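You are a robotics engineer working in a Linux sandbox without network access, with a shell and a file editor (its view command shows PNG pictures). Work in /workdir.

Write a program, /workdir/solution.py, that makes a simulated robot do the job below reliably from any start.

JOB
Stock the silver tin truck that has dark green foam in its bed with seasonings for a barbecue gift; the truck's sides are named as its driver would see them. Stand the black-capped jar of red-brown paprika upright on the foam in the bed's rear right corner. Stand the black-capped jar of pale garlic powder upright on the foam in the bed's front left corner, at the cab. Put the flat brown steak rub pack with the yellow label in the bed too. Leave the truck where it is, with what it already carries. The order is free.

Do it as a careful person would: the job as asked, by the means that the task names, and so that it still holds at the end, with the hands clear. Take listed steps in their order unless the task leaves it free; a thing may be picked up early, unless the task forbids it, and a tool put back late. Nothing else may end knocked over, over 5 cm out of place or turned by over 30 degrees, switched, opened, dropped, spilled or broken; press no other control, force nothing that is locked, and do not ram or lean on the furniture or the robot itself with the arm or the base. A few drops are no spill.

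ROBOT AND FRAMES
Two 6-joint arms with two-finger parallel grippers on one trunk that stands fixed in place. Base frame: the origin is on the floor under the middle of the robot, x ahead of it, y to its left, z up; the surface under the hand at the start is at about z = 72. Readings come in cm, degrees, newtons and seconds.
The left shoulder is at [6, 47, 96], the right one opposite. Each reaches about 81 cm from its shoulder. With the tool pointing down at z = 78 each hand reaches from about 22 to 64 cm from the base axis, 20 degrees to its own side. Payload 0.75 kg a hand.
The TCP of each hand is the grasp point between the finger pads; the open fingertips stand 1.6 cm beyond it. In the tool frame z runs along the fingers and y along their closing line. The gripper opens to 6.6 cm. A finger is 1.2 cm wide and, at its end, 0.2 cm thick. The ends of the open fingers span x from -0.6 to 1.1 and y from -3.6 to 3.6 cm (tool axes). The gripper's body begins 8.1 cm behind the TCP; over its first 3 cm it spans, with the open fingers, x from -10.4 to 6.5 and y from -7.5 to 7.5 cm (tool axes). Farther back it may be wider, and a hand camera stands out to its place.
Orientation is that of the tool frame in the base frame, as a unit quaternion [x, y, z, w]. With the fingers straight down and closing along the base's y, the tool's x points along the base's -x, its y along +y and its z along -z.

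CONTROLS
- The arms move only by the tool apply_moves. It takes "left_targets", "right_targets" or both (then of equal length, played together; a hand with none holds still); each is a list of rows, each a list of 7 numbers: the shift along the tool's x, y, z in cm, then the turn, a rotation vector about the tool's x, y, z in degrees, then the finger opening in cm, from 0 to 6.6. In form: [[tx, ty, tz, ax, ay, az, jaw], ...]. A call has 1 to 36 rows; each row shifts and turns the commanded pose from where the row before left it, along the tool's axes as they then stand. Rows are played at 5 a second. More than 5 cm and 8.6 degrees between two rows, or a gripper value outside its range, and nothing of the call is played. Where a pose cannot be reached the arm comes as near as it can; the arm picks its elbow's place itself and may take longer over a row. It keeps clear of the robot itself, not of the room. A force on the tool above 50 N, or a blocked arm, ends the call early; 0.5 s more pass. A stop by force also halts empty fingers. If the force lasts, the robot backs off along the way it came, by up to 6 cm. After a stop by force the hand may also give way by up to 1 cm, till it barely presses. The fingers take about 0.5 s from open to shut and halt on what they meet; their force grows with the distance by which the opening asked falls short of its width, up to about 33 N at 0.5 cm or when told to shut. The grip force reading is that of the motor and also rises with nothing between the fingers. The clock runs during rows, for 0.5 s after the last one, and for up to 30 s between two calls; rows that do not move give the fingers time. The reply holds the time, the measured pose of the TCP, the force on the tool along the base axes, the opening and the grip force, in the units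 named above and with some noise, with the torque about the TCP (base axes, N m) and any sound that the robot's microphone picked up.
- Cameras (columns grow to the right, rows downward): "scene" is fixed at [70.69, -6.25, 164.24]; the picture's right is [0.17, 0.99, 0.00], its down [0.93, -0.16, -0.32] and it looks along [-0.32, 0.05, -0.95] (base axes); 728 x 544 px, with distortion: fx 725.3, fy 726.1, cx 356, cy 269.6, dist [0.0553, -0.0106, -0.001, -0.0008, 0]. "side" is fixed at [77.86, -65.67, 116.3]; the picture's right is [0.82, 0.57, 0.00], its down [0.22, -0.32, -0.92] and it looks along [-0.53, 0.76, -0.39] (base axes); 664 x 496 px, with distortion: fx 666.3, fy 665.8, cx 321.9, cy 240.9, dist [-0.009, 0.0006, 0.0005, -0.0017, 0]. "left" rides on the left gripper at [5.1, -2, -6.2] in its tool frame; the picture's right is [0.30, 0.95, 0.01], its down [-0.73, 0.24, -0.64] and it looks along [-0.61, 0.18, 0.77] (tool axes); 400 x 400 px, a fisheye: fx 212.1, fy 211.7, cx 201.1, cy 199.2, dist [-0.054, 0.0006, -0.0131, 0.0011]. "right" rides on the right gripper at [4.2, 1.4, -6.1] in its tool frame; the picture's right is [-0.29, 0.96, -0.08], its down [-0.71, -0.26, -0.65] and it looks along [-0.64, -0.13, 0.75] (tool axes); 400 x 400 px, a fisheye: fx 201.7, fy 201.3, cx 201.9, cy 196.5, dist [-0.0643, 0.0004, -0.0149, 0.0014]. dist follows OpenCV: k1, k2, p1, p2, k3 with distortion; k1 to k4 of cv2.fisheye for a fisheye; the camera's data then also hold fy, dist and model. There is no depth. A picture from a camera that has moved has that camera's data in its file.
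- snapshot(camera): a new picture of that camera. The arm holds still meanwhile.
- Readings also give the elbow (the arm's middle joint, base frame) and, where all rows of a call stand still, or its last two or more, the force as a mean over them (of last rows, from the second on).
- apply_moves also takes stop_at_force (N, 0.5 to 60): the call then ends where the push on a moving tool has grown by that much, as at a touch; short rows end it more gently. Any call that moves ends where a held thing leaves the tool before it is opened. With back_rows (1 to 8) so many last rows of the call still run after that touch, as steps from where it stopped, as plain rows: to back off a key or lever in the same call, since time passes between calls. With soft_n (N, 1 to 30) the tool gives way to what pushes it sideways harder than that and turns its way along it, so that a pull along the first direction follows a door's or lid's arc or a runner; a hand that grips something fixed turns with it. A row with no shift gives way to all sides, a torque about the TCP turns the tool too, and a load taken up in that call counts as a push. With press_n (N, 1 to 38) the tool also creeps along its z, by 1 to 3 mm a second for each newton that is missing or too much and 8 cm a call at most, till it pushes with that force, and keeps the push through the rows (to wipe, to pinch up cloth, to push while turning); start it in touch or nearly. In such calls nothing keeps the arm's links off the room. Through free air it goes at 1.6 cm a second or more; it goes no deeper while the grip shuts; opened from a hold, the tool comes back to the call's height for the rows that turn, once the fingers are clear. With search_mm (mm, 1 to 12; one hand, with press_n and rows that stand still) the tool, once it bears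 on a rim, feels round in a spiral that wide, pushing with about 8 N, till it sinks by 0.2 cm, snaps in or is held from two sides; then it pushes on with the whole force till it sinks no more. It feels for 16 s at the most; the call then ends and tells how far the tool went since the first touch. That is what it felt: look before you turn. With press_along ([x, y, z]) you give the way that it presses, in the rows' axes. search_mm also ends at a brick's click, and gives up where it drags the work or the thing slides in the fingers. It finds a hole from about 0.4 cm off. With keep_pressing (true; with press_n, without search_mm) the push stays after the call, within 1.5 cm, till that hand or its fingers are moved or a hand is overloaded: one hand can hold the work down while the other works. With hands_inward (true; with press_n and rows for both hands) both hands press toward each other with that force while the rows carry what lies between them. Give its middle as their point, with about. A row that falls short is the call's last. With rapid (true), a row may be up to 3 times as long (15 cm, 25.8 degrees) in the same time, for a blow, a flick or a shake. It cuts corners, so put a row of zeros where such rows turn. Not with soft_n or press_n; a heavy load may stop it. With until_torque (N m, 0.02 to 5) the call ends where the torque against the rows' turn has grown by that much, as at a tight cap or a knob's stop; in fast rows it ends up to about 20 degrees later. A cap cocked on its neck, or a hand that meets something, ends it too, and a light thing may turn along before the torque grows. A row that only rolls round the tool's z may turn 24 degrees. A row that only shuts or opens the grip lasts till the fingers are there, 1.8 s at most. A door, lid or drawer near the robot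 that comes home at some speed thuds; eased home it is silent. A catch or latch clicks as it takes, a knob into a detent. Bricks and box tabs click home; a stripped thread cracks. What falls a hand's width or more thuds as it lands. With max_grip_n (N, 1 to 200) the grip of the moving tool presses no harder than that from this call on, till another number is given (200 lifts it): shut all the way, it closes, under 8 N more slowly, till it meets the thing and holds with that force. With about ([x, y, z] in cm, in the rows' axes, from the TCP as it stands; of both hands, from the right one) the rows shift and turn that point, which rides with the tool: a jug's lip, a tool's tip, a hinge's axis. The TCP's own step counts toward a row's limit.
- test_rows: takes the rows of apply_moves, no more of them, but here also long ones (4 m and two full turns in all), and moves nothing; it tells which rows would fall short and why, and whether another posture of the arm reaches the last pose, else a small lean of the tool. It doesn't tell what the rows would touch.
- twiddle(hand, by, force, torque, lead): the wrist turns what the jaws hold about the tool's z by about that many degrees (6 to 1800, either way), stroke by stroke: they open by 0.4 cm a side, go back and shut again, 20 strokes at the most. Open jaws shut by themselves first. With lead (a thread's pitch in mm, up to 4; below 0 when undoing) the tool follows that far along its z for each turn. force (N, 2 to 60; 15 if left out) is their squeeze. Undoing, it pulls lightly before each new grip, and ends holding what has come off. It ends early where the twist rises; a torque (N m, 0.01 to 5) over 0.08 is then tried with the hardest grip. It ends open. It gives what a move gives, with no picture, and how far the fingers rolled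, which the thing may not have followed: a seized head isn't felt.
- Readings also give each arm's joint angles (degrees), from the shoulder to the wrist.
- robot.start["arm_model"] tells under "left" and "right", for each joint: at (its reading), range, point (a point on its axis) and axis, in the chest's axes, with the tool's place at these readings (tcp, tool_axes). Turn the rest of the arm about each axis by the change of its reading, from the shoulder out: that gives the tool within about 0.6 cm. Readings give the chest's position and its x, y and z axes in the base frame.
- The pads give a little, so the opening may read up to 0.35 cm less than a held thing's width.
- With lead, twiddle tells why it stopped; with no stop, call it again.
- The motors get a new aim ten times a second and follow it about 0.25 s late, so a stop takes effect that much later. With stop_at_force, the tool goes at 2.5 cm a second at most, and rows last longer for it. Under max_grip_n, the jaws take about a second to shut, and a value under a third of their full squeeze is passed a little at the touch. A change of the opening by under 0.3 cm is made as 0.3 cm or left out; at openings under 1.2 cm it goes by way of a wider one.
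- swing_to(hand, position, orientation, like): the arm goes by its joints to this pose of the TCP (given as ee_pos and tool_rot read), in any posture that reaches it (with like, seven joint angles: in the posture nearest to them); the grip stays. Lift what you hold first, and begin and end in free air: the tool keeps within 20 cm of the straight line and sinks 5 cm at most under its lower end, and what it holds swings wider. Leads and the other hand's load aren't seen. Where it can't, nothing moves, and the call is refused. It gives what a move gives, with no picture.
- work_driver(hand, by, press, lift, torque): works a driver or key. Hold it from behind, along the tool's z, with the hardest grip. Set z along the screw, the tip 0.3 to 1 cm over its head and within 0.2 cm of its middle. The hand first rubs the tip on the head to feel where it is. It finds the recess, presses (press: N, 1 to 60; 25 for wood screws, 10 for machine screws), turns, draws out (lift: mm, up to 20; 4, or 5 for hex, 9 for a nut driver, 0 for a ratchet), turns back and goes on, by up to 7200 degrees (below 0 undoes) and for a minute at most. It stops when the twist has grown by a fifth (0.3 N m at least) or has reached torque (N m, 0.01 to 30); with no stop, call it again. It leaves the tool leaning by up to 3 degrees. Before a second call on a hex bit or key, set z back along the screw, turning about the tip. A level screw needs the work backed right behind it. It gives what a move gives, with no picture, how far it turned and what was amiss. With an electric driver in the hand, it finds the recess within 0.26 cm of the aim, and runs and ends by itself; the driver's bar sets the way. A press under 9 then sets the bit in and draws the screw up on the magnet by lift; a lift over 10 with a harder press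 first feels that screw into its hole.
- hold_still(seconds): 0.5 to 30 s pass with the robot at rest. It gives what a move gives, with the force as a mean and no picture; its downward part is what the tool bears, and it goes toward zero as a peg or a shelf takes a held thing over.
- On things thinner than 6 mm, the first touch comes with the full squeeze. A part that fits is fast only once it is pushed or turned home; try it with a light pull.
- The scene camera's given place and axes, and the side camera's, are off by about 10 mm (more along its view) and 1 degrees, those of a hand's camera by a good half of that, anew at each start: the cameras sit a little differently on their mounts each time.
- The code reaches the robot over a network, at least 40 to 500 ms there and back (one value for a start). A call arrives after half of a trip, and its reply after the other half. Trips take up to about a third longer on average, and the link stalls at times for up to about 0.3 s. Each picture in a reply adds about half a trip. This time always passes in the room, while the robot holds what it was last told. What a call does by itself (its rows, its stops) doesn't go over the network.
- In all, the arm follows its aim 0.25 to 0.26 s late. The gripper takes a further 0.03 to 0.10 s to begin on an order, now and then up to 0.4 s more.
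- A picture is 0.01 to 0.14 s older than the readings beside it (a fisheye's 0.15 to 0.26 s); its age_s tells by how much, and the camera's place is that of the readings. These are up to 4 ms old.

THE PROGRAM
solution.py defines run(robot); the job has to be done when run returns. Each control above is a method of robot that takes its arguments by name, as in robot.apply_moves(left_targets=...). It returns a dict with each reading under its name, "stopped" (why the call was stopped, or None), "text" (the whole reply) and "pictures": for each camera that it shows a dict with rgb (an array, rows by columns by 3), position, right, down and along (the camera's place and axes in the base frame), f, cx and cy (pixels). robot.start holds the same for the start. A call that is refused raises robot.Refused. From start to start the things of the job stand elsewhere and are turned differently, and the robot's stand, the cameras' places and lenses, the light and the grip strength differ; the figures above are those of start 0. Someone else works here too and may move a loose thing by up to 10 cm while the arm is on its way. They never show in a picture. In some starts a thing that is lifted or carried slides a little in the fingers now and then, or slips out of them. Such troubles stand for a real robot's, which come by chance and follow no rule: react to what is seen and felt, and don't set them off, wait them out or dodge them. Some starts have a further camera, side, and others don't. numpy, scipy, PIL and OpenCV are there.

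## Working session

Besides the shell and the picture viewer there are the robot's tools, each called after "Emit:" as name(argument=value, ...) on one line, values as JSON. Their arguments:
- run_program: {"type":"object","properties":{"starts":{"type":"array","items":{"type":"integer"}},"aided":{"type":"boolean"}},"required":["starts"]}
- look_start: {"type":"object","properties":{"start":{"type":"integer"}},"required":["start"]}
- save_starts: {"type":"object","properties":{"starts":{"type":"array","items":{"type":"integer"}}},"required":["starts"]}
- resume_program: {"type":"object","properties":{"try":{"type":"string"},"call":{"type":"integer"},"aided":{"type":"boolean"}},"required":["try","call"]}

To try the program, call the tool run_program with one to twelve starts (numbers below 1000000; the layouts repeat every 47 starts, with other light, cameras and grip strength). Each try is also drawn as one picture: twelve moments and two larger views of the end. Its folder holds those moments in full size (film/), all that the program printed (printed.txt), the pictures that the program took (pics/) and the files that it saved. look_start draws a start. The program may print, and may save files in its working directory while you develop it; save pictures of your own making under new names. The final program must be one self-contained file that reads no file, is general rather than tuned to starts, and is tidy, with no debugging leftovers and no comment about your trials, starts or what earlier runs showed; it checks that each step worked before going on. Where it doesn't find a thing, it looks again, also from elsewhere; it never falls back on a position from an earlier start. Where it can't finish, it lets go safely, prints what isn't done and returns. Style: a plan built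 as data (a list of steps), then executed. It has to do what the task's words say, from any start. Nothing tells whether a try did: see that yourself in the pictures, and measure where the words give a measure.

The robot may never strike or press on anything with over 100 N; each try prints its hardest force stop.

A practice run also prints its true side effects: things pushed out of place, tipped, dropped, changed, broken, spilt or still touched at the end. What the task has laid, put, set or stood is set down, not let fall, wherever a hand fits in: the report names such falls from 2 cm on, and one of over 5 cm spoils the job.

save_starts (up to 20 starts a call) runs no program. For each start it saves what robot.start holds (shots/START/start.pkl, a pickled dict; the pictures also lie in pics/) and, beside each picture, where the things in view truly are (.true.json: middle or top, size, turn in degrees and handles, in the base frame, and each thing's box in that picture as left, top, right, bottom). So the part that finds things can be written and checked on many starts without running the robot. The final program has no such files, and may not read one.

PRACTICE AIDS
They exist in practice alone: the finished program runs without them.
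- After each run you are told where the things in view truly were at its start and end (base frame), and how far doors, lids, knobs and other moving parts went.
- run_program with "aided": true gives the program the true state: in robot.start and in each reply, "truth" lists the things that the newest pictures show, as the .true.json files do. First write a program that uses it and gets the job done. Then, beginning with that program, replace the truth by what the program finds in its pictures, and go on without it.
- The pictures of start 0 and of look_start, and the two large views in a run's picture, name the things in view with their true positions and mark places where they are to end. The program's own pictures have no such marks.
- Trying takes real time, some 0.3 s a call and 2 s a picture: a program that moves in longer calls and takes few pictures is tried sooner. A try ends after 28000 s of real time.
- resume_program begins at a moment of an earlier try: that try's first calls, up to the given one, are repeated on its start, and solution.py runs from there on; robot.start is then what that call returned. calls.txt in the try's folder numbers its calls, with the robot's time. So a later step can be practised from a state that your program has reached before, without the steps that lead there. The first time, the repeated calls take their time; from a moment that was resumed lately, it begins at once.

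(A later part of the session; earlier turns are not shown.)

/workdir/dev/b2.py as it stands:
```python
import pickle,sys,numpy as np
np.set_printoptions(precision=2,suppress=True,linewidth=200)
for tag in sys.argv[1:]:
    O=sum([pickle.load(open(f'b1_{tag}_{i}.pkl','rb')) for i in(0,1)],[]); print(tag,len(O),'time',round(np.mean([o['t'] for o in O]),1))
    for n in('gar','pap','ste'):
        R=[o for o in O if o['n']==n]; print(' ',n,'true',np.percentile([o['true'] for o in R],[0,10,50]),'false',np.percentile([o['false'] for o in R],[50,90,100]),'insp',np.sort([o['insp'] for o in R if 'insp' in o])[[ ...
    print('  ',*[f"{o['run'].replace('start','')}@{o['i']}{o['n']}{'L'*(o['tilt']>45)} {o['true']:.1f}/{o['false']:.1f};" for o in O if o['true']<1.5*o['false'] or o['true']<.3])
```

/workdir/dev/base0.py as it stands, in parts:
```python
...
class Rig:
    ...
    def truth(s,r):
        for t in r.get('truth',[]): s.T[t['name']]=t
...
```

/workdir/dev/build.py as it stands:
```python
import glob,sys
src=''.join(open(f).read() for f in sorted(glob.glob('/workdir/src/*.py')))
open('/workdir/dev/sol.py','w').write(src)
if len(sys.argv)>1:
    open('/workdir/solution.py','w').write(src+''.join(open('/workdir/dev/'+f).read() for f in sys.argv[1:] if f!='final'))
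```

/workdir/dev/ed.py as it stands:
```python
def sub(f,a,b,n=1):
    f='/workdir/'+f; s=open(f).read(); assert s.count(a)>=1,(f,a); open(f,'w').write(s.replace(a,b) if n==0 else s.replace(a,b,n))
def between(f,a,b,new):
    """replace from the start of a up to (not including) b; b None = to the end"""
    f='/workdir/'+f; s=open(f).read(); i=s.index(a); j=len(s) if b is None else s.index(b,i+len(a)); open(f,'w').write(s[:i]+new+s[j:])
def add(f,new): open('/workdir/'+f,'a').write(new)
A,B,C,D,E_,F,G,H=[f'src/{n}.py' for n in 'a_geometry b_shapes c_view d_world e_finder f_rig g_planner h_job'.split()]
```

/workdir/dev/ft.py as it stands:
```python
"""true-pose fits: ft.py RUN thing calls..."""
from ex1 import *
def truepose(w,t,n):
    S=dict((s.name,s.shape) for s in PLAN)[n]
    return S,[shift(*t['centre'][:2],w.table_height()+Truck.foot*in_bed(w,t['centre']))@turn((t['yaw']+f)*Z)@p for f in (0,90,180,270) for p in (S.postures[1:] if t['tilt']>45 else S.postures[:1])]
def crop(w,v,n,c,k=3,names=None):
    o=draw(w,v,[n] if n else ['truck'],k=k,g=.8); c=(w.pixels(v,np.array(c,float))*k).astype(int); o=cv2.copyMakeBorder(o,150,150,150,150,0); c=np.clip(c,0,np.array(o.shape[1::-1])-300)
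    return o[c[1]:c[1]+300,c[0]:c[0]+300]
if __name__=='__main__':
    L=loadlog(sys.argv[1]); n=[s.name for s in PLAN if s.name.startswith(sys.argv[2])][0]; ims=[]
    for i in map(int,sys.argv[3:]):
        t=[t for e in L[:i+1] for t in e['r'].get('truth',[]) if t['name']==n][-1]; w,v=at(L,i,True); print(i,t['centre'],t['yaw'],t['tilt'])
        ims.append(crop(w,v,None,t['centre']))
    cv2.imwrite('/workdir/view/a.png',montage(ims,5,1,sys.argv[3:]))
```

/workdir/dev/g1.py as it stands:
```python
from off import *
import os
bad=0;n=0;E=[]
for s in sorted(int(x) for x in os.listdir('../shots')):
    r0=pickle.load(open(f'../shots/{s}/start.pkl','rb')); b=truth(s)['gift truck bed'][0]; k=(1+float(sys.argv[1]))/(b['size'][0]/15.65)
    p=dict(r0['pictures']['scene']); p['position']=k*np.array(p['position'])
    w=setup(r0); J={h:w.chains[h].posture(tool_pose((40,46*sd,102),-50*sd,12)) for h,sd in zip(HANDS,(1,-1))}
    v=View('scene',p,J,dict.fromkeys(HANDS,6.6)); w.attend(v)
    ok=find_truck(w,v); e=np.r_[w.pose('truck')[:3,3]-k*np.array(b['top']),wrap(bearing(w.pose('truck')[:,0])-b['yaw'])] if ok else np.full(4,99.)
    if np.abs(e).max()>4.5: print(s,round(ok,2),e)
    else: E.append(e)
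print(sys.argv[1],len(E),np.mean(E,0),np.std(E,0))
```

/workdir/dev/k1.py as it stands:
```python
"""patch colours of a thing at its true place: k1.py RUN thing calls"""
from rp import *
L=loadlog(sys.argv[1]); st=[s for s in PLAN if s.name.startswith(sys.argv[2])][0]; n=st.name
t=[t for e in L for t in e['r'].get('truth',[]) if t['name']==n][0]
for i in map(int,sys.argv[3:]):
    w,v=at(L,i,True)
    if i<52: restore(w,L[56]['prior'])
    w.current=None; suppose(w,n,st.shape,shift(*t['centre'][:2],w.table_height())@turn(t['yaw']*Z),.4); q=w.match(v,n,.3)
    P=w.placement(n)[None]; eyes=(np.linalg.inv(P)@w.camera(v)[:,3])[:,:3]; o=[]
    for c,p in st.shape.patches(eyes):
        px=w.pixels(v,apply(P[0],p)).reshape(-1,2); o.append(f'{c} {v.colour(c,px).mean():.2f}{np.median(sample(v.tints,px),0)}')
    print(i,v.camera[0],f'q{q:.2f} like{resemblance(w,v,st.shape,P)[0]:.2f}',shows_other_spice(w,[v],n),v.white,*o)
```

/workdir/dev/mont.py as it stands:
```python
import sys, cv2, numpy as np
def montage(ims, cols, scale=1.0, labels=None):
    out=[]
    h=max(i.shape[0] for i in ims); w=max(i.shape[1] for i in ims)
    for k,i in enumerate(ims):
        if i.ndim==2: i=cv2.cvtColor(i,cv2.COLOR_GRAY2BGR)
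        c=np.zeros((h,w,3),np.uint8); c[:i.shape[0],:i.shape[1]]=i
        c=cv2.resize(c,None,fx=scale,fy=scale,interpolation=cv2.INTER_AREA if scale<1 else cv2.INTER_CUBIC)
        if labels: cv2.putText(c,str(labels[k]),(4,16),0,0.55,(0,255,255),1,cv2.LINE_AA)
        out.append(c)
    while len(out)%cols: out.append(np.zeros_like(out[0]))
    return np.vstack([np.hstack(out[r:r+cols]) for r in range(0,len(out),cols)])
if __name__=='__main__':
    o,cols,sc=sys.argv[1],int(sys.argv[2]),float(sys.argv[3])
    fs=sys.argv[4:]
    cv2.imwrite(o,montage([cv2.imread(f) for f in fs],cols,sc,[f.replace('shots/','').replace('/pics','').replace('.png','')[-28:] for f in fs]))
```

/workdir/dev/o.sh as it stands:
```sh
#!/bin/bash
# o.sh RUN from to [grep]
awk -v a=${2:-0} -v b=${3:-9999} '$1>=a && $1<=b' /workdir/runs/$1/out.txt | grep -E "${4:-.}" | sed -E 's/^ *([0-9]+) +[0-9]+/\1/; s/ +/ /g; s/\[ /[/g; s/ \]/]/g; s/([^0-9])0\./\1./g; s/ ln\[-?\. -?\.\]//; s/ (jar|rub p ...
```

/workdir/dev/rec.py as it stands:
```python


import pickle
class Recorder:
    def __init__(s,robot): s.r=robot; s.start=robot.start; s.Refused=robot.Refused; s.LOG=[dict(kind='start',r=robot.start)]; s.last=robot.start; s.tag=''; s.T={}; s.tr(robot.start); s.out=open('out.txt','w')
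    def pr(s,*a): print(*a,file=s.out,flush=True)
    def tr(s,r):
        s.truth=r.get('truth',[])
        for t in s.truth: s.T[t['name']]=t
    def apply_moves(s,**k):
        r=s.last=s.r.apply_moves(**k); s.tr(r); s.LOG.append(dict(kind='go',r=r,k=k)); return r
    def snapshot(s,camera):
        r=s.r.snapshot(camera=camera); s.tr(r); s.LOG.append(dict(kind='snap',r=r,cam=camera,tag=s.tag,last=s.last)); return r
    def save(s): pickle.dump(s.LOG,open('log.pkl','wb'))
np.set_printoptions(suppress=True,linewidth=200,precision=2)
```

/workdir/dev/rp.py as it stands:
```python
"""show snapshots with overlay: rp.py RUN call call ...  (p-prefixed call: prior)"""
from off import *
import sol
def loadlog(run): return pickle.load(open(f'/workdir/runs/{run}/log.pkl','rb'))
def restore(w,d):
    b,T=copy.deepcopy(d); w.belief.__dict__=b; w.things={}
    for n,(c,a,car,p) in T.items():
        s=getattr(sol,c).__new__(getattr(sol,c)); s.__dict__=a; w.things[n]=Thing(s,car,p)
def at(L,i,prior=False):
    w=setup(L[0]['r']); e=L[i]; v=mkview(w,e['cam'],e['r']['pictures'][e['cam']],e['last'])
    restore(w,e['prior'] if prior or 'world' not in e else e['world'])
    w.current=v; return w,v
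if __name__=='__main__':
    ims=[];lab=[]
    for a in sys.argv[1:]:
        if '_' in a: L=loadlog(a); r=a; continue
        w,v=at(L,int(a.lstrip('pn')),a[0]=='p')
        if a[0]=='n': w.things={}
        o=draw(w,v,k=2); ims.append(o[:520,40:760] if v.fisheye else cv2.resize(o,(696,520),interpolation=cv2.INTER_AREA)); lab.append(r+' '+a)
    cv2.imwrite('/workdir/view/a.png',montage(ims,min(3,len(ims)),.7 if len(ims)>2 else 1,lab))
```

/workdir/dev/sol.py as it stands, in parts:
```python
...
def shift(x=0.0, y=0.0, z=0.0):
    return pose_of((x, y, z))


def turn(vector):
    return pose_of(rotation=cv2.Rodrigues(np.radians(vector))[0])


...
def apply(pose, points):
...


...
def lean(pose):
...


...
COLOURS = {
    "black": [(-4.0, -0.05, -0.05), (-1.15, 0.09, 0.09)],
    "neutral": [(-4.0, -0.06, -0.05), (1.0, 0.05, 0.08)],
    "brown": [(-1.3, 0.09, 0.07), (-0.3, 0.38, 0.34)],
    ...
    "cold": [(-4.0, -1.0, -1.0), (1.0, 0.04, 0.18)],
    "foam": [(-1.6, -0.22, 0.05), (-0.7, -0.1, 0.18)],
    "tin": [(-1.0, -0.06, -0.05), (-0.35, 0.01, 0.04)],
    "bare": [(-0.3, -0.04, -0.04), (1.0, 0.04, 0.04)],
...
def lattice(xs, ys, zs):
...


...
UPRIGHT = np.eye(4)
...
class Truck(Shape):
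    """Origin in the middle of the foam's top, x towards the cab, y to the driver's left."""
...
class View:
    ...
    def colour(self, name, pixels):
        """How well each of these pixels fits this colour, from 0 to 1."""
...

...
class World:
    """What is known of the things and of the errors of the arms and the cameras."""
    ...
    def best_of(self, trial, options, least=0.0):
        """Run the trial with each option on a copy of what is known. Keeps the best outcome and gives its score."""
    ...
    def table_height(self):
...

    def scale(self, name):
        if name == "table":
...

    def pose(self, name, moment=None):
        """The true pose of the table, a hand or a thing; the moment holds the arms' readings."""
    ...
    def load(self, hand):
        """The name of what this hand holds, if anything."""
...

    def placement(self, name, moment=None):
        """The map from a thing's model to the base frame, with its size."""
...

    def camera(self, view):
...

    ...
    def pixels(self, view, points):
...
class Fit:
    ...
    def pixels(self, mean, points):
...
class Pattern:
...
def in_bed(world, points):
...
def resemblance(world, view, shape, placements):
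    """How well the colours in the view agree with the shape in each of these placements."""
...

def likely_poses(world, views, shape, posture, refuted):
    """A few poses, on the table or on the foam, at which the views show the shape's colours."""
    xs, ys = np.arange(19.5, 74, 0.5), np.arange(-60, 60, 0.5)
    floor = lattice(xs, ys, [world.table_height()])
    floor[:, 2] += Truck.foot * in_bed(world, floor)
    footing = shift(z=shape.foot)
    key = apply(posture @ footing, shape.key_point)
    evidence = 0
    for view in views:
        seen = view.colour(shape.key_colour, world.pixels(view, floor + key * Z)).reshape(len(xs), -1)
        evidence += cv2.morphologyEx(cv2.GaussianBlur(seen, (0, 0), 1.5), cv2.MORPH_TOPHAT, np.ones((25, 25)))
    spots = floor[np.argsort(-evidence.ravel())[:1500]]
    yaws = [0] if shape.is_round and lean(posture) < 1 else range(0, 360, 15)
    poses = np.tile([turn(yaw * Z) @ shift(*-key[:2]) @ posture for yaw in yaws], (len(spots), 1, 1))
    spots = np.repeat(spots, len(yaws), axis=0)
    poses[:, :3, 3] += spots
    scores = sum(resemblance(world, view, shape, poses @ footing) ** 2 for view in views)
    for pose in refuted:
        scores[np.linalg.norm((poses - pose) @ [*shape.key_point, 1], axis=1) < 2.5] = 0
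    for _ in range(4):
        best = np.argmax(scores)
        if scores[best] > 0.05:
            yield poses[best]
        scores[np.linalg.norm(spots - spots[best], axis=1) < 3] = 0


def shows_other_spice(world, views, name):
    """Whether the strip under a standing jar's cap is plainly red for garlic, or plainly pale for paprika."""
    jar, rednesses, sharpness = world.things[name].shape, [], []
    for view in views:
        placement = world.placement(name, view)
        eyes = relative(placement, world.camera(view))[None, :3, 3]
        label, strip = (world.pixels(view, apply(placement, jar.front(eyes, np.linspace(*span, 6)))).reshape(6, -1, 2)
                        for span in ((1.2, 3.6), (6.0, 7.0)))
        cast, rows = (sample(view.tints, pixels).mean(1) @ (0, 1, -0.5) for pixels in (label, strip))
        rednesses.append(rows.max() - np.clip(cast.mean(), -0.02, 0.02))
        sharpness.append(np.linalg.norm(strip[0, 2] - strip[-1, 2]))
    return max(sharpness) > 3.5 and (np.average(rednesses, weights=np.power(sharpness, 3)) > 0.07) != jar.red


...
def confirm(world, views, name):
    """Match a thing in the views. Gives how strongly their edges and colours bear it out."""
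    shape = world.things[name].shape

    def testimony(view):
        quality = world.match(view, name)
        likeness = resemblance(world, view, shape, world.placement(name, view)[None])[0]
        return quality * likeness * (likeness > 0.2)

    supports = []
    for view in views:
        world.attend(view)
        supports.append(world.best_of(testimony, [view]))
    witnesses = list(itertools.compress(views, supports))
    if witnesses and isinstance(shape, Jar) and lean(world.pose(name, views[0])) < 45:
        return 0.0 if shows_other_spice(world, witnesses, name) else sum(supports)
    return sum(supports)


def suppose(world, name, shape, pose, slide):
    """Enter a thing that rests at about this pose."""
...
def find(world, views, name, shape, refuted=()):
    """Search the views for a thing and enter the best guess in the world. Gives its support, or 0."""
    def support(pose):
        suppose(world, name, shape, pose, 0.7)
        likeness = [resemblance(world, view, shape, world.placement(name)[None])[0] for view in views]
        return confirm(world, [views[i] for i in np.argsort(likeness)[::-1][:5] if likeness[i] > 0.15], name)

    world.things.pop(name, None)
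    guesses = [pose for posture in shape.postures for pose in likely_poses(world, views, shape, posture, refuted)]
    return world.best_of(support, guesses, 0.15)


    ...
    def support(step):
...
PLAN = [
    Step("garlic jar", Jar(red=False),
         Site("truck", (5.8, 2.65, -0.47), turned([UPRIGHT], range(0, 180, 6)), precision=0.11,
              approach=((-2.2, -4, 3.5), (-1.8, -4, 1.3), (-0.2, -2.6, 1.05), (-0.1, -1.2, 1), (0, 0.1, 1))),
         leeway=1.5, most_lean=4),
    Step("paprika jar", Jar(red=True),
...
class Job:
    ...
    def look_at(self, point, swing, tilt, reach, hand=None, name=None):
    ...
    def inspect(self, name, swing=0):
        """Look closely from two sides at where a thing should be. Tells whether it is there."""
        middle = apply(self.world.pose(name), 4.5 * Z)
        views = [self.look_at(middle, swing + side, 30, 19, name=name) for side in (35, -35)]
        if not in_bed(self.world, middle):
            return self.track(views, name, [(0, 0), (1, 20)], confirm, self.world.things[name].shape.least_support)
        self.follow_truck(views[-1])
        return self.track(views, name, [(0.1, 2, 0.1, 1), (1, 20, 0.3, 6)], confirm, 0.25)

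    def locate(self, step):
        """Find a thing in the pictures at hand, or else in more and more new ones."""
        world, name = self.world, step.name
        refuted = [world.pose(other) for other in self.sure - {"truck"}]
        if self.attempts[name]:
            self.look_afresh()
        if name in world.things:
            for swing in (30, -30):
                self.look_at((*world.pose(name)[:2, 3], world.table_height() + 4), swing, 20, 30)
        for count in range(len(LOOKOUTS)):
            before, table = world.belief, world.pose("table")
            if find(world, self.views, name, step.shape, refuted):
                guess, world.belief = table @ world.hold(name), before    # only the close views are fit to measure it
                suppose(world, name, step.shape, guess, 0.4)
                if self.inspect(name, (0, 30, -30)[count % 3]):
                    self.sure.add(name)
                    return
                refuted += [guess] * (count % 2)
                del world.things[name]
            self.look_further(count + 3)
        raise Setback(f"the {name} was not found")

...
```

```bash
cd /workdir/dev; W=150 ./o.sh 020_start7 185 240 '!!|> |find|insp'; python3 - <<'E'
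from ed import *
sub(B,'"black": [(-4.0, -0.05, -0.05), (-1.15, 0.09, 0.09)]','"black": [(-4.0, -0.12, -0.09), (-1.05, 0.11, 0.09)]')
sub(B,'"neutral": [(-4.0, -0.06, -0.05)','"neutral": [(-4.0, -0.08, -0.05)')
sub(B,'"foam": [(-1.6, -0.22, 0.05), (-0.7, -0.1, 0.18)]','"foam": [(-1.7, -0.24, 0.04), (-0.7, -0.095, 0.18)]')
sub(B,'"tin": [(-1.0, -0.06, -0.05), (-0.35, 0.01, 0.04)]','"tin": [(-1.2, -0.07, -0.06), (-0.3, 0.02, 0.04)]')
between(E_,"    evidence = 0\n","    poses = np.tile",'''    evidence = []
    for view in views:
        seen = view.colour(shape.key_colour, world.pixels(view, floor + key * Z)).reshape(len(xs), -1)
        evidence.append(cv2.morphologyEx(cv2.GaussianBlur(seen, (0, 0), 1.5), cv2.MORPH_TOPHAT, np.ones((25, 25))))
    yaws = [0] if shape.is_round and lean(posture) < 1 else range(0, 360, 15)
    spots = floor[np.argsort(-strongest(evidence).ravel())[:36000 // len(yaws)]]
''')
sub(E_,"scores = sum(resemblance(world, view, shape, poses @ footing) ** 2 for view in views)","scores = strongest([resemblance(world, view, shape, poses @ footing) ** 2 for view in views])")
sub(E_,"def likely_poses",'''def strongest(scores):
    """The sum of the scores that several views give, in which the best views count most."""
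    return np.tensordot(0.75 ** np.arange(len(scores)), np.sort(scores, axis=0)[::-1], 1)


def likely_poses''')
E
python3 build.py; export OMP_NUM_THREADS=1; python3 b1.py a 0 & python3 b1.py a 1; wait; python3 b2.py a
```

```text
188 pat pap .78 -> .93 [. .1 .1] [. . .] est[22.77 -7.98 -2.58] ln0 err[.11 .21 .02] tilt0 low-2.6
188 > put_down right
189 !! the held thing left the tool
190 > release right
190 > let_go right
193 > locate paprika
203 find pap [. . . . . .14 . .] 
205 find pap [. . . . .12 . . .] 
207 find pap [. . .85 . .12 . . .] est[22.38 -8.33 -4.58] ln0 err[-.09 -.13 -.08] tilt0 low-4.5
213 insp pap r 1.16 [1.15 1.16 1.15 1.15] est[22.65 -8.13 -4.59] ln0 err[.18 .06 -.09] tilt0 low-4.5 [7. 8.]
213 > pick paprika
226 pat pap .46 -> .91 [-.1 .1 .1] [. . -.] est[22.58 -7.82 -2.47] ln0 err[.19 .19 -.07] tilt0 low-2.4
226 > put_down right
238 > let_go right truck
a 116 time 5.7
  gar true [0.35 1.81 2.84] false [0.31 0.61 0.93] insp [0.74 0.87 0.87 0.87 1.04] finsp [0. 0.]
  pap true [-1.    0.67  2.7 ] false [0.36 0.77 1.16] insp [0.   0.38 0.58 0.83 0.98] finsp [0.7  0.32 0.  ]
  ste true [1.39 1.99 3.53] false [1.56 2.38 3.18] insp [0.85 0.9  0.98 1.03 1.13] finsp []
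   014_2@55pap -1.0/0.5; 014_32@55pap -1.0/0.8; 020_24@61gar 0.3/0.4; 022_149@60pap 0.0/0.7; 014_4@63ste 3.5/3.2; 020_7@203pap -1.0/0.2; 022_165@50ste 2.5/1.7;
```

```bash
cd /workdir/dev; cat > f3.py <<'E'
"""f3.py RUN thing first last: candidates of find"""
from rp import *
import sol
L=loadlog(sys.argv[1]); st=[s for s in PLAN if s.name.startswith(sys.argv[2])][0]; n=st.name; I=[i for i in range(int(sys.argv[3]),int(sys.argv[4])+1) if L[i]['kind']=='snap']
V=[at(L,i,True)[1] for i in I]; w,_=at(L,I[-1]); t=[t for e in L[:I[-1]+1] for t in e['r'].get('truth',[]) if t['name']==n][-1]
w.things.pop(n,None); w.current=None
def show(p,tag):
    R=np.array([resemblance(w,v,st.shape,p[None])[0] for v in V]); k=np.argsort(-R)[:5]; print(tag,p[:2,3],round(float(strongest(R**2)),2),*[f'{I[i]}{V[i].camera[0]}:{R[i]:.2f}' for i in k])
for p in likely_poses(w,V,st.shape,UPRIGHT,[]): show(p,'cand')
show(shift(*t['centre'][:2],w.table_height())@turn(t['yaw']*Z),f"true{t['size']}")
E
export OMP_NUM_THREADS=1; python3 f3.py 014_start2 pap 0 55; python3 f3.py 014_start32 pap 0 55;  python3 f3.py 022_start149 pap 0 60; python3 f3.py 020_start7 pap 194 205; python3 f3.py 020_start24 gar 0 61
```

```text
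cand [45. 21.] 3.27 52l:1.00 24r:0.97 29r:0.91 17l:0.90 55l:0.87
cand [ 51.5 -60. ] 2.38 49l:0.97 19l:0.91 15l:0.87 10l:0.73 39l:0.57
cand [ 54.5 -60. ] 2.21 49l:0.91 15l:0.87 19l:0.84 10l:0.71 39l:0.60
cand [ 48.5 -60. ] 1.82 49l:0.92 15l:0.81 10l:0.72 39l:0.54 6l:0.34
true[3.6, 3.6, 8.0] [ 47.4 -21.1] 1.04 6l:0.68 10l:0.50 13l:0.48 19l:0.47 27r:0.46
cand [41. 27.] 2.64 5s:0.96 45r:0.88 6l:0.86 55l:0.81 53l:0.76
cand [44.5 57. ] 1.13 32r:0.85 7r:0.58 45r:0.47 53l:0.24 35r:0.15
cand [20.5 45. ] 0.99 25r:0.75 45r:0.74 32r:0.17 35r:0.02 7r:0.00
cand [46.5 59.5] 0.87 32r:0.68 7r:0.57 53l:0.41 45r:0.37 35r:0.14
true[3.8, 3.8, 8.3] [ 45.4 -26.9] 0.44 50l:0.40 7r:0.38 17l:0.37 45r:0.35 13l:0.28
cand [42.  24.5] 2.23 25r:0.88 30r:0.87 28r:0.84 41l:0.73 46r:0.70
cand [ 47.  -23.5] 1.15 46r:0.78 51l:0.55 15l:0.54 60r:0.47 20l:0.30
cand [20. 46.] 1.08 46r:0.68 30r:0.66 25r:0.53 36r:0.52 56r:0.18
cand [21.  21.5] 1.03 7r:0.78 46r:0.70 56r:0.22 33r:0.19 36r:0.17
true[3.9, 3.9, 8.5] [ 47.1 -23.1] 0.83 15l:0.57 51l:0.53 46r:0.50 60r:0.45 17l:0.35
cand [19.5 -4. ] 1.18 198r:0.78 201r:0.70 197l:0.61 205r:0.06 196s:0.03
cand [48.  1.] 1.08 201r:0.76 205r:0.73 196s:0.39 198r:0.09 203r:0.02
cand [51.   5.5] 1.04 205r:0.86 201r:0.60 197l:0.17 196s:0.11 198r:0.00
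cand [19.5 -1. ] 0.78 198r:0.73 197l:0.50 196s:0.26 201r:0.20 205r:0.10
true[4.3, 4.3, 9.6] [ 38.5 -16.5] 0.34 201r:0.44 205r:0.38 203r:0.28 196s:0.08 198r:0.00
cand [34. 33.] 2.47 59r:0.97 29r:0.94 24r:0.91 38l:0.65 6l:0.62
cand [ 39.  -17.5] 2.22 61r:0.85 7r:0.84 59r:0.80 56r:0.70 53r:0.67
cand [34.5 30. ] 1.14 59r:0.81 29r:0.58 31r:0.54 24r:0.35 43r:0.10
cand [34. 36.] 1.13 59r:0.83 29r:0.66 24r:0.45 6l:0.11 38l:0.05
true[3.9, 3.9, 8.7] [34.1 32.3] 2.43 59r:0.94 5s:0.87 24r:0.83 29r:0.82 38l:0.70
```

```bash
cd /workdir/dev; cat >> f3.py <<'E'
if sys.argv[5:]:
    m=World.match
    def mm(w,v,n,*a):
        r=m(w,v,n,*a); print('  ',I[V.index(v)],v.camera[0],round(r,2),w.pose(n)[:2,3],w.scale(n)[[0,2]],resemblance(w,v,st.shape,w.placement(n)[None]),shows_other_spice(w,[v],n)); return r
    World.match=mm; sol.likely_poses=lambda w,v,s,p,r:[shift(*map(float,sys.argv[5:7]),w.table_height())]*(p is UPRIGHT); print(find(w,V,n,st.shape))
E
export OMP_NUM_THREADS=1; python3 f3.py 022_start149 pap 0 60 47 -23.5 | tail -6; python3 f3.py 020_start24 gar 0 61 34 33 | tail -6; python3 - <<'E'
from off import *
import os
for n in('garlic jar','paprika jar','steak rub pack'):
    a=[max(truth(s)[n][0]['size'])/(9.12 if 'jar' in n else 8.5)/(truth(s)['gift truck bed'][0]['size'][0]/15.65) for s in range(34) if n in truth(s)]; print(n,np.percentile(a,[0,10,50,90,100]))
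E
```

```text
   46 r 0.69 [ 47.12 -23.61] [0.94 0.95] [0.8] False
   15 l 0.0 [ 47.12 -23.61] [0.94 0.95] [0.6] True
   51 l 0.9 [ 47.03 -23.67] [0.94 0.95] [0.73] False
   60 r 0.93 [ 46.97 -23.61] [0.94 0.95] [0.57] True
   20 l 0.0 [ 46.97 -23.61] [0.94 0.95] [0.3] True
0.0
   59 r 0.73 [31.7 32.3] [0.91 0.91] [0.48] False
   24 r 0.0 [31.7 32.3] [0.91 0.91] [0.1] False
   29 r 0.0 [31.7 32.3] [0.91 0.91] [0.05] False
   31 r 0.0 [31.7 32.3] [0.91 0.91] [0.29] False
   38 l 0.0 [31.7 32.3] [0.91 0.91] [0.06] False
0.3485091997985439
garlic jar [0.98 0.98 0.98 0.99 0.99]
paprika jar [0.9  0.91 0.97 1.03 1.05]
steak rub pack [1.   1.   1.03 1.07 1.08]
```

```bash
cd /workdir/dev; python3 - <<'E'
from ed import *
between(E_,"def likely_poses","def shows_other_spice",'''def is_among(poses, others, shape):
    """Whether each of these poses brings the shape's key point close to where one of the others does."""
    offsets = (poses[..., None, :, :] - np.reshape(others, (-1, 4, 4))) @ [*shape.key_point, 1]
    return np.any(np.linalg.norm(offsets, axis=-1) < 2.5, axis=-1)


def likely_poses(world, views, shape, posture, refuted):
    """A few poses, on the table or on the foam, at which the views show the shape's colours."""
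    xs, ys = np.arange(19.5, 74, 0.5), np.arange(-60, 60, 0.5)
    floor = lattice(xs, ys, [world.table_height()])
    floor[:, 2] += Truck.foot * in_bed(world, floor)
    footing = shift(z=shape.foot)
    key = apply(posture @ footing, shape.key_point)
    evidence = []
    for view in views:
        seen = view.colour(shape.key_colour, world.pixels(view, floor + key * Z)).reshape(len(xs), -1)
        evidence.append(cv2.morphologyEx(cv2.GaussianBlur(seen, (0, 0), 1.5), cv2.MORPH_TOPHAT, np.ones((25, 25))))
    yaws, sizes = ([0], (0.89, 0.97, 1.05)) if shape.is_round and lean(posture) < 1 else (range(0, 360, 15), [1])
    spots = floor[np.argsort(-strongest(evidence).ravel())[:36000 // len(yaws) // len(sizes)]]
    poses = np.tile([turn(yaw * Z) @ shift(*-key[:2]) @ posture for yaw in yaws], (len(spots), 1, 1))
    spots = np.repeat(spots, len(yaws), axis=0)
    poses[:, :3, 3] += spots
    scores = 0
    for size in sizes:
        placements = poses @ footing * (size, size, size, 1)
        scores = np.maximum(scores, strongest([resemblance(world, view, shape, placements) ** 2 for view in views]))
    scores[is_among(poses, refuted, shape)] = 0
    for _ in range(5):
        best = np.argmax(scores)
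        if scores[best] > 0.05:
            yield poses[best]
        scores[np.linalg.norm(spots - spots[best], axis=1) < 4] = 0


''')
sub(E_,"        return 0.0 if shows_other_spice(world, witnesses, name) else sum(supports)\n","        return sum(supports) * (0.2 if shows_other_spice(world, witnesses, name) else 1)\n")
between(E_,"    def support(pose):\n        suppose","    world.things.pop",'''    def support(pose):
        suppose(world, name, shape, pose, 0.7)
        likeness = [resemblance(world, view, shape, world.placement(name)[None])[0] for view in views]
        best = [views[i] for i in np.argsort(likeness)[::-1][:5] if likeness[i] > 0.15]
        orders = [best[first:] + best[:first] for first in range(min(2, len(best)))]
        score = world.best_of(lambda order: confirm(world, order, name), orders)
        return 0.0 if is_among(world.pose(name), refuted, shape) else score

''')
E
python3 build.py; export OMP_NUM_THREADS=1; (python3 b1.py b 0 & python3 b1.py b 1; wait; python3 b2.py b) > b.txt 2>&1; cat b.txt
```

```text
b 116 time 7.5
  gar true [1.07 1.89 2.99] false [0.57 0.87 1.64] insp [0.74 0.87 0.87 0.87 1.04] finsp [0. 0.]
  pap true [-1.    1.73  2.92] false [0.68 0.95 1.42] insp [0.   0.38 0.58 0.83 0.98] finsp [0.7  0.32 0.  ]
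  ste true [1.44 2.06 3.55] false [1.51 2.34 3.19] insp [0.85 0.9  0.98 1.03 1.13] finsp []
   022_141@51ste 1.9/1.5; 022_149@60pap 0.3/0.6; 014_4@63ste 3.5/3.2; 019_13@228papL 0.7/0.8; 020_7@203pap -1.0/0.2;
```

```bash
cd /workdir/dev; export OMP_NUM_THREADS=1; python3 - <<'E'
import pickle
O=sum([pickle.load(open(f'b1_b_{i}.pkl','rb')) for i in(0,1)],[])
for o in O:
    if o.get('insp',9)<.7 or 'finsp' in o: print(o['run'],o['i'],o['n'],o['tilt'],o.get('insp'),o.get('finsp'))
E
python3 k1.py 020_start7 pap 201 203 205 207; python3 rp.py 020_start7 n201 n203 n205
```

```text
014_start16 53 pap 0 0.5834148366647496 None
016_start17 59 pap 0 0.0 None
019_start24 61 gar 0 None 0.0
020_start24 61 gar 0 None 0.0
020_start24 198 pap 90 None 0.7035914925116498
022_start149 60 pap 0 None 0.3153396889700224
016_start6 208 pap 90 None 0.0
019_start13 228 pap 89 0.3846235020809962 None
201 r q0.72 like0.22 False [164.36 171.87 172.21] black 1.00[-1.99 -0.06 -0.05] black 0.08[-0.58  0.    0.  ] warm 0.61[-0.26  0.04  0.09] neutral 1.00[-0.09 -0.02  0.01]
203 r q0.59 like0.16 False [182.87 192.58 191.99] black 1.00[-1.99 -0.06 -0.06] black 0.06[-0.6   0.01 -0.  ] warm 0.47[-0.31  0.04  0.06] neutral 1.00[-0.21 -0.01  0.01]
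205 r q0.65 like0.10 False [147.53 153.22 153.28] black 1.00[-1.88 -0.1  -0.03] black 0.01[-0.49 -0.01  0.01] warm 0.77[-0.16  0.06  0.11] neutral 1.00[-0.14 -0.03  0.01]
207 r q1.00 like0.92 False [202.92 214.13 214.  ] black 0.98[-1.69 -0.02 -0.01] black 0.96[-1.3  -0.02 -0.02] warm 0.90[-0.64  0.11  0.15] neutral 1.00[-0.56 -0.01 -0.01]
```

View /workdir/view/a.png

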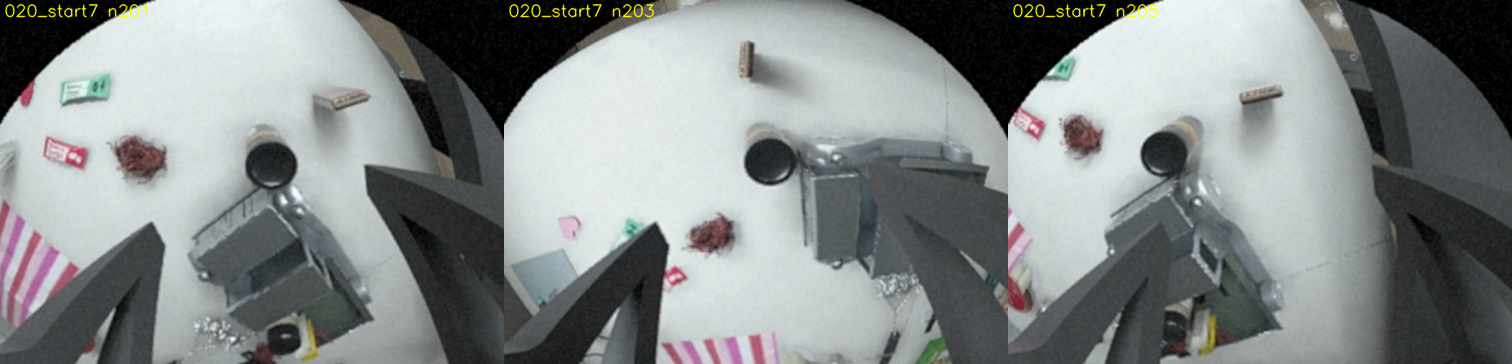

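```bash
cd /workdir/dev; export OMP_NUM_THREADS=1; ./o.sh 016_start17 59 90 'find|insp'; ./o.sh 014_start16 53 64 'find|insp'; ./o.sh 019_start13 228 250 'find|insp'; python3 - <<'E'
import pickle
for r,a in(('016_start17',59),('014_start16',53),('019_start13',228)):
    L=pickle.load(open(f'/workdir/runs/{r}/log.pkl','rb')); print([i for i,e in enumerate(L) if e['kind']=='snap' and i>a][:2])
E
```

```text
59 insp ste r 1.03 [1.03 1.03 1.02 1.03] est[15. -23.79 -4.56] ln0 err[-.21 .11 .04] tilt0 low-4.6 [-2. 1.]
59 find pap [3.63 . . . . . . .] est[30.18 -8.18 -4.55] ln0 err[-.07 .13 -.] tilt0 low-4.6
63 insp pap r .00 [. . . .23] est[30.17 -8.26 -4.56] ln0 err[-.08 .05 -.01] tilt0 low-4.6 [. .]
66 find pap [. 3.63 . . . .28 . .] est[30.18 -8.17 -4.55] ln0 err[-.07 .14 -.] tilt0 low-4.6
71 insp pap r .55 [.49 .55 .48 .48] est[29.92 -8.09 -4.56] ln0 err[-.33 .22 -.01] tilt0 low-4.6 [. 1.]
71 find gar [4.1 3.79 . . . . . .] est[-20.01 -14.59 -4.58] ln0 err[.1 .25 .02] tilt0 low-4.6
78 insp gar l .98 [.98 .97 .97 .97] est[-20.17 -14.73 -4.57] ln0 err[-.05 .11 .03] tilt0 low-4.6 [1. 1.]
53 insp gar l .99 [.98 .99 .99 .99] est[-18.46 -12.73 -4.48] ln0 err[.02 -.24 .07] tilt0 low-4.6 [-1. -1.]
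53 find pap [2.62 . .38 1.56 . . . .] est[27.02 -5.85 -4.52] ln0 err[-.13 .04 .03] tilt0 low-4.6
60 insp pap r .58 [.57 .58 .58 .57] est[27.09 -5.62 -4.5] ln0 err[-.05 .27 .05] tilt0 low-4.6 [-6. -4.]
60 find ste [3.3 . .29 .2 .33 .39 .59 .76 1.22 .68 .11 .23] est[26.72 -10.04 -4.52] ln0 err[-.04 -.02 .08] tilt0 low-4.6
228 find pap [. . .18 . .81 .48 .15 .31] est[-3.57 -2.92 .42] ln98 err[.43 -.01 -2.04] tilt89 low-.4
233 insp pap l .28 [.27 .28 .25 .25] est[-3.9 -3.4 -.2] ln93 err[.13 -.47 -2.3] tilt89 low-.4 [-7. -5.]
243 find pap [. . . . .46 .6 . .16] est[10.11 7.21 1.99] ln90 err[8.47 5.88 .09] tilt89 low-.4
250 insp pap r .00 [. . . .] est[10.09 7.24 2.] ln90 err[8.45 5.9 .1] tilt89 low-.4 [-7. -5.]
[61, 63]
[58, 60]
[231, 233]
```

```bash
cd /workdir/dev; export OMP_NUM_THREADS=1; python3 k1.py 016_start17 pap 61 63; python3 k1.py 014_start16 pap 58 60; python3 rp.py 016_start17 p61 p63 014_start16 p58; grep -n "def per_edge" -A12 ft.py
```

```text
61 r q0.39 like0.57 False [249.07 232.14 222.74] black 1.00[-1.88  0.06 -0.02] black 1.00[-1.2   0.04  0.02] warm 0.33[-0.48  0.07  0.04] neutral 0.99[ 0.11 -0.06 -0.03]
63 r q0.40 like0.56 False [249.46 232.27 223.12] black 1.00[-1.95  0.08 -0.  ] black 1.00[-1.2   0.05  0.03] warm 0.33[-0.5   0.07  0.04] neutral 0.95[ 0.09 -0.05 -0.01]
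58 r q0.68 like0.86 False [193.3  195.71 184.83] black 1.00[-2.07  0.02  0.  ] black 0.99[-1.28  0.01  0.04] warm 0.74[-0.54  0.1   0.11] neutral 1.00[-0.45 -0.02  0.03]
60 r q0.39 like0.27 True [213.76 216.94 205.8 ] black 1.00[-2.23  0.05  0.06] black 0.98[-1.56  0.02  0.05] warm 0.73[-0.94  0.11  0.08] neutral 0.10[-0.77  0.2   0.19]
```

View /workdir/view/a.png

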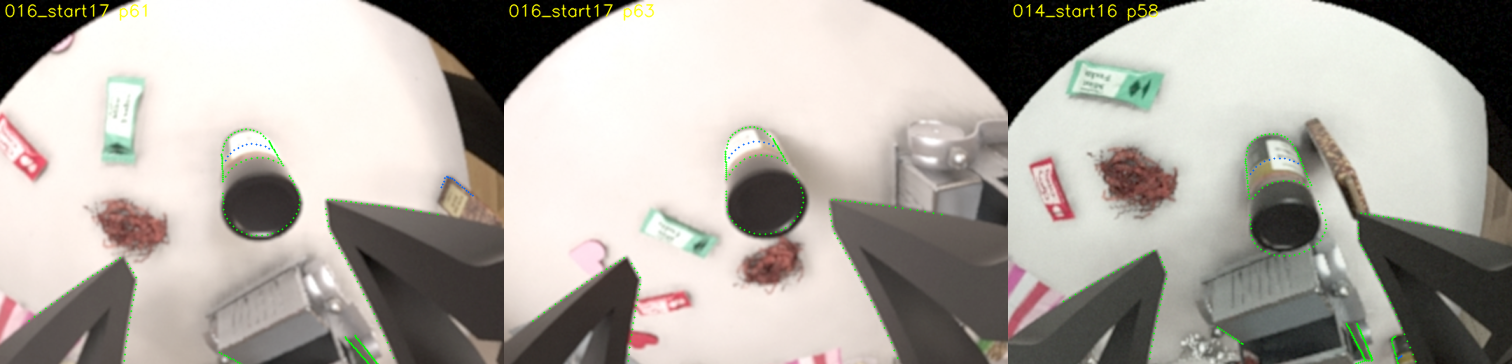

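```bash
cd /workdir/dev; python3 - <<'E'
from ed import *
sub(H,"self.inspect(name, (0, 30, -30)[count % 3])","self.inspect(name, world.random.uniform(-60, 60) if count else 0)")
sub(H,"""        views = [self.look_at(middle, swing + side, 30, 19, name=name) for side in (35, -35)]""","""        views = [self.look_at(middle, swing + side, 30, 24 if swing else 19, name=name) for side in (35, -35)]""")
sub(H,"world.table_height() + 4), swing, 20, 30)\n        for count","world.table_height() + 4), swing, 30, 30)\n        for count")
E
python3 build.py; export OMP_NUM_THREADS=1; python3 g1.py -0.02 & python3 g1.py 0.06; wait
```

```text
Still running in the background as job /tmp/bash_jobs.1000/7c75de6f83a0 (pid 10473).
```

```bash
cat /tmp/bash_jobs.1000/7c75de6f83a0/stdout; cd /workdir/dev; python3 build.py rec.py hook.py
```

```text
24 0.69 [ 2.88 -4.63  0.16 -0.68]
31 0.74 [ 0.68 -5.67 -0.08 -1.57]
55 0.73 [ 5.88 -2.3   2.14  0.19]
64 0.0 [99. 99. 99. 99.]
73 0.62 [ 0.49  4.62 -0.28 -0.08]
95 0.76 [ 4.83  1.21  0.97 -0.32]
96 0.7 [ 0.16 -6.19 -0.41 -0.41]
98 0.33 [ 3.84 -4.11 -1.43  4.96]
103 0.69 [-0.23 -4.74  0.03 -1.86]
188 0.75 [ 0.2  -5.34  0.44 -1.14]
197 0.54 [ 1.15  4.62 -0.26 -0.07]
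199 0.73 [1.42 4.93 0.33 0.63]
201 0.75 [2.97 5.54 1.82 1.  ]
216 0.7 [-3.6  -6.12 -1.29  0.52]
218 0.58 [ 0.06 -5.71 -0.74 -0.05]
236 0.79 [-1.74 -5.14 -0.02 -0.21]
241 0.7 [ 5.03 -0.37 -0.89 -0.62]
244 0.29 [ 0.91 -4.69  0.03 -0.14]
248 0.81 [-2.18 -5.25 -0.21  0.14]
249 0.72 [-1.51 -5.13  0.45  0.4 ]
-0.02 112 [-0.19 -0.15  0.32 -0.28] [2.03 2.03 0.59 0.7 ]
9 0.74 [-0.56 -4.64 -0.9  -0.15]
17 0.67 [ 1.56 -4.56  0.26  0.74]
20 0.56 [ 4.74 -2.26  0.09  0.34]
26 0.81 [ 0.37 -4.83  0.13 -0.81]
29 0.58 [ 5.21 -2.51  0.09  0.99]
30 0.71 [ 4.8  -1.34 -0.62 -0.07]
33 0.73 [ 0.21 -4.76 -0.09  1.65]
52 0.62 [ 5.32  3.65  0.26 -0.7 ]
55 0.71 [ 5.21 -2.98  1.76  0.14]
64 0.0 [99. 99. 99. 99.]
67 0.76 [ 5.54 -4.15 -0.22 -0.3 ]
74 0.59 [ 5.1  -0.8   0.03  0.05]
75 0.74 [ 5.22 -2.68 -1.05 -0.51]
76 0.75 [-0.16 -8.59 -0.18 -0.57]
94 0.71 [-5.46 -2.64 -0.49 -1.06]
95 0.78 [ 5.07  2.58  0.54 -0.06]
96 0.7 [-0.18 -5.92 -1.06 -0.43]
97 0.7 [-0.23 -5.61  0.86  0.84]
188 0.75 [ 0.08 -6.07 -0.13 -1.15]
204 0.71 [-0.46 -7.98 -0.19 -0.11]
213 0.65 [-5.33 -0.72 -0.79 -0.96]
216 0.69 [-1.94 -5.05 -1.7   0.66]
236 0.76 [-1.03 -5.01 -0.32  0.09]
239 0.64 [ 0.48 -4.85  0.23 -0.43]
251 0.8 [-2.04 -7.    0.59  0.3 ]
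254 0.7 [-4.5  -0.2  -1.52 -0.12]
256 0.65 [ 4.6  -3.47  0.27  1.47]
0.06 105 [ 0.4  -0.85 -0.34 -0.37] [2.22 2.13 0.68 0.78]
```

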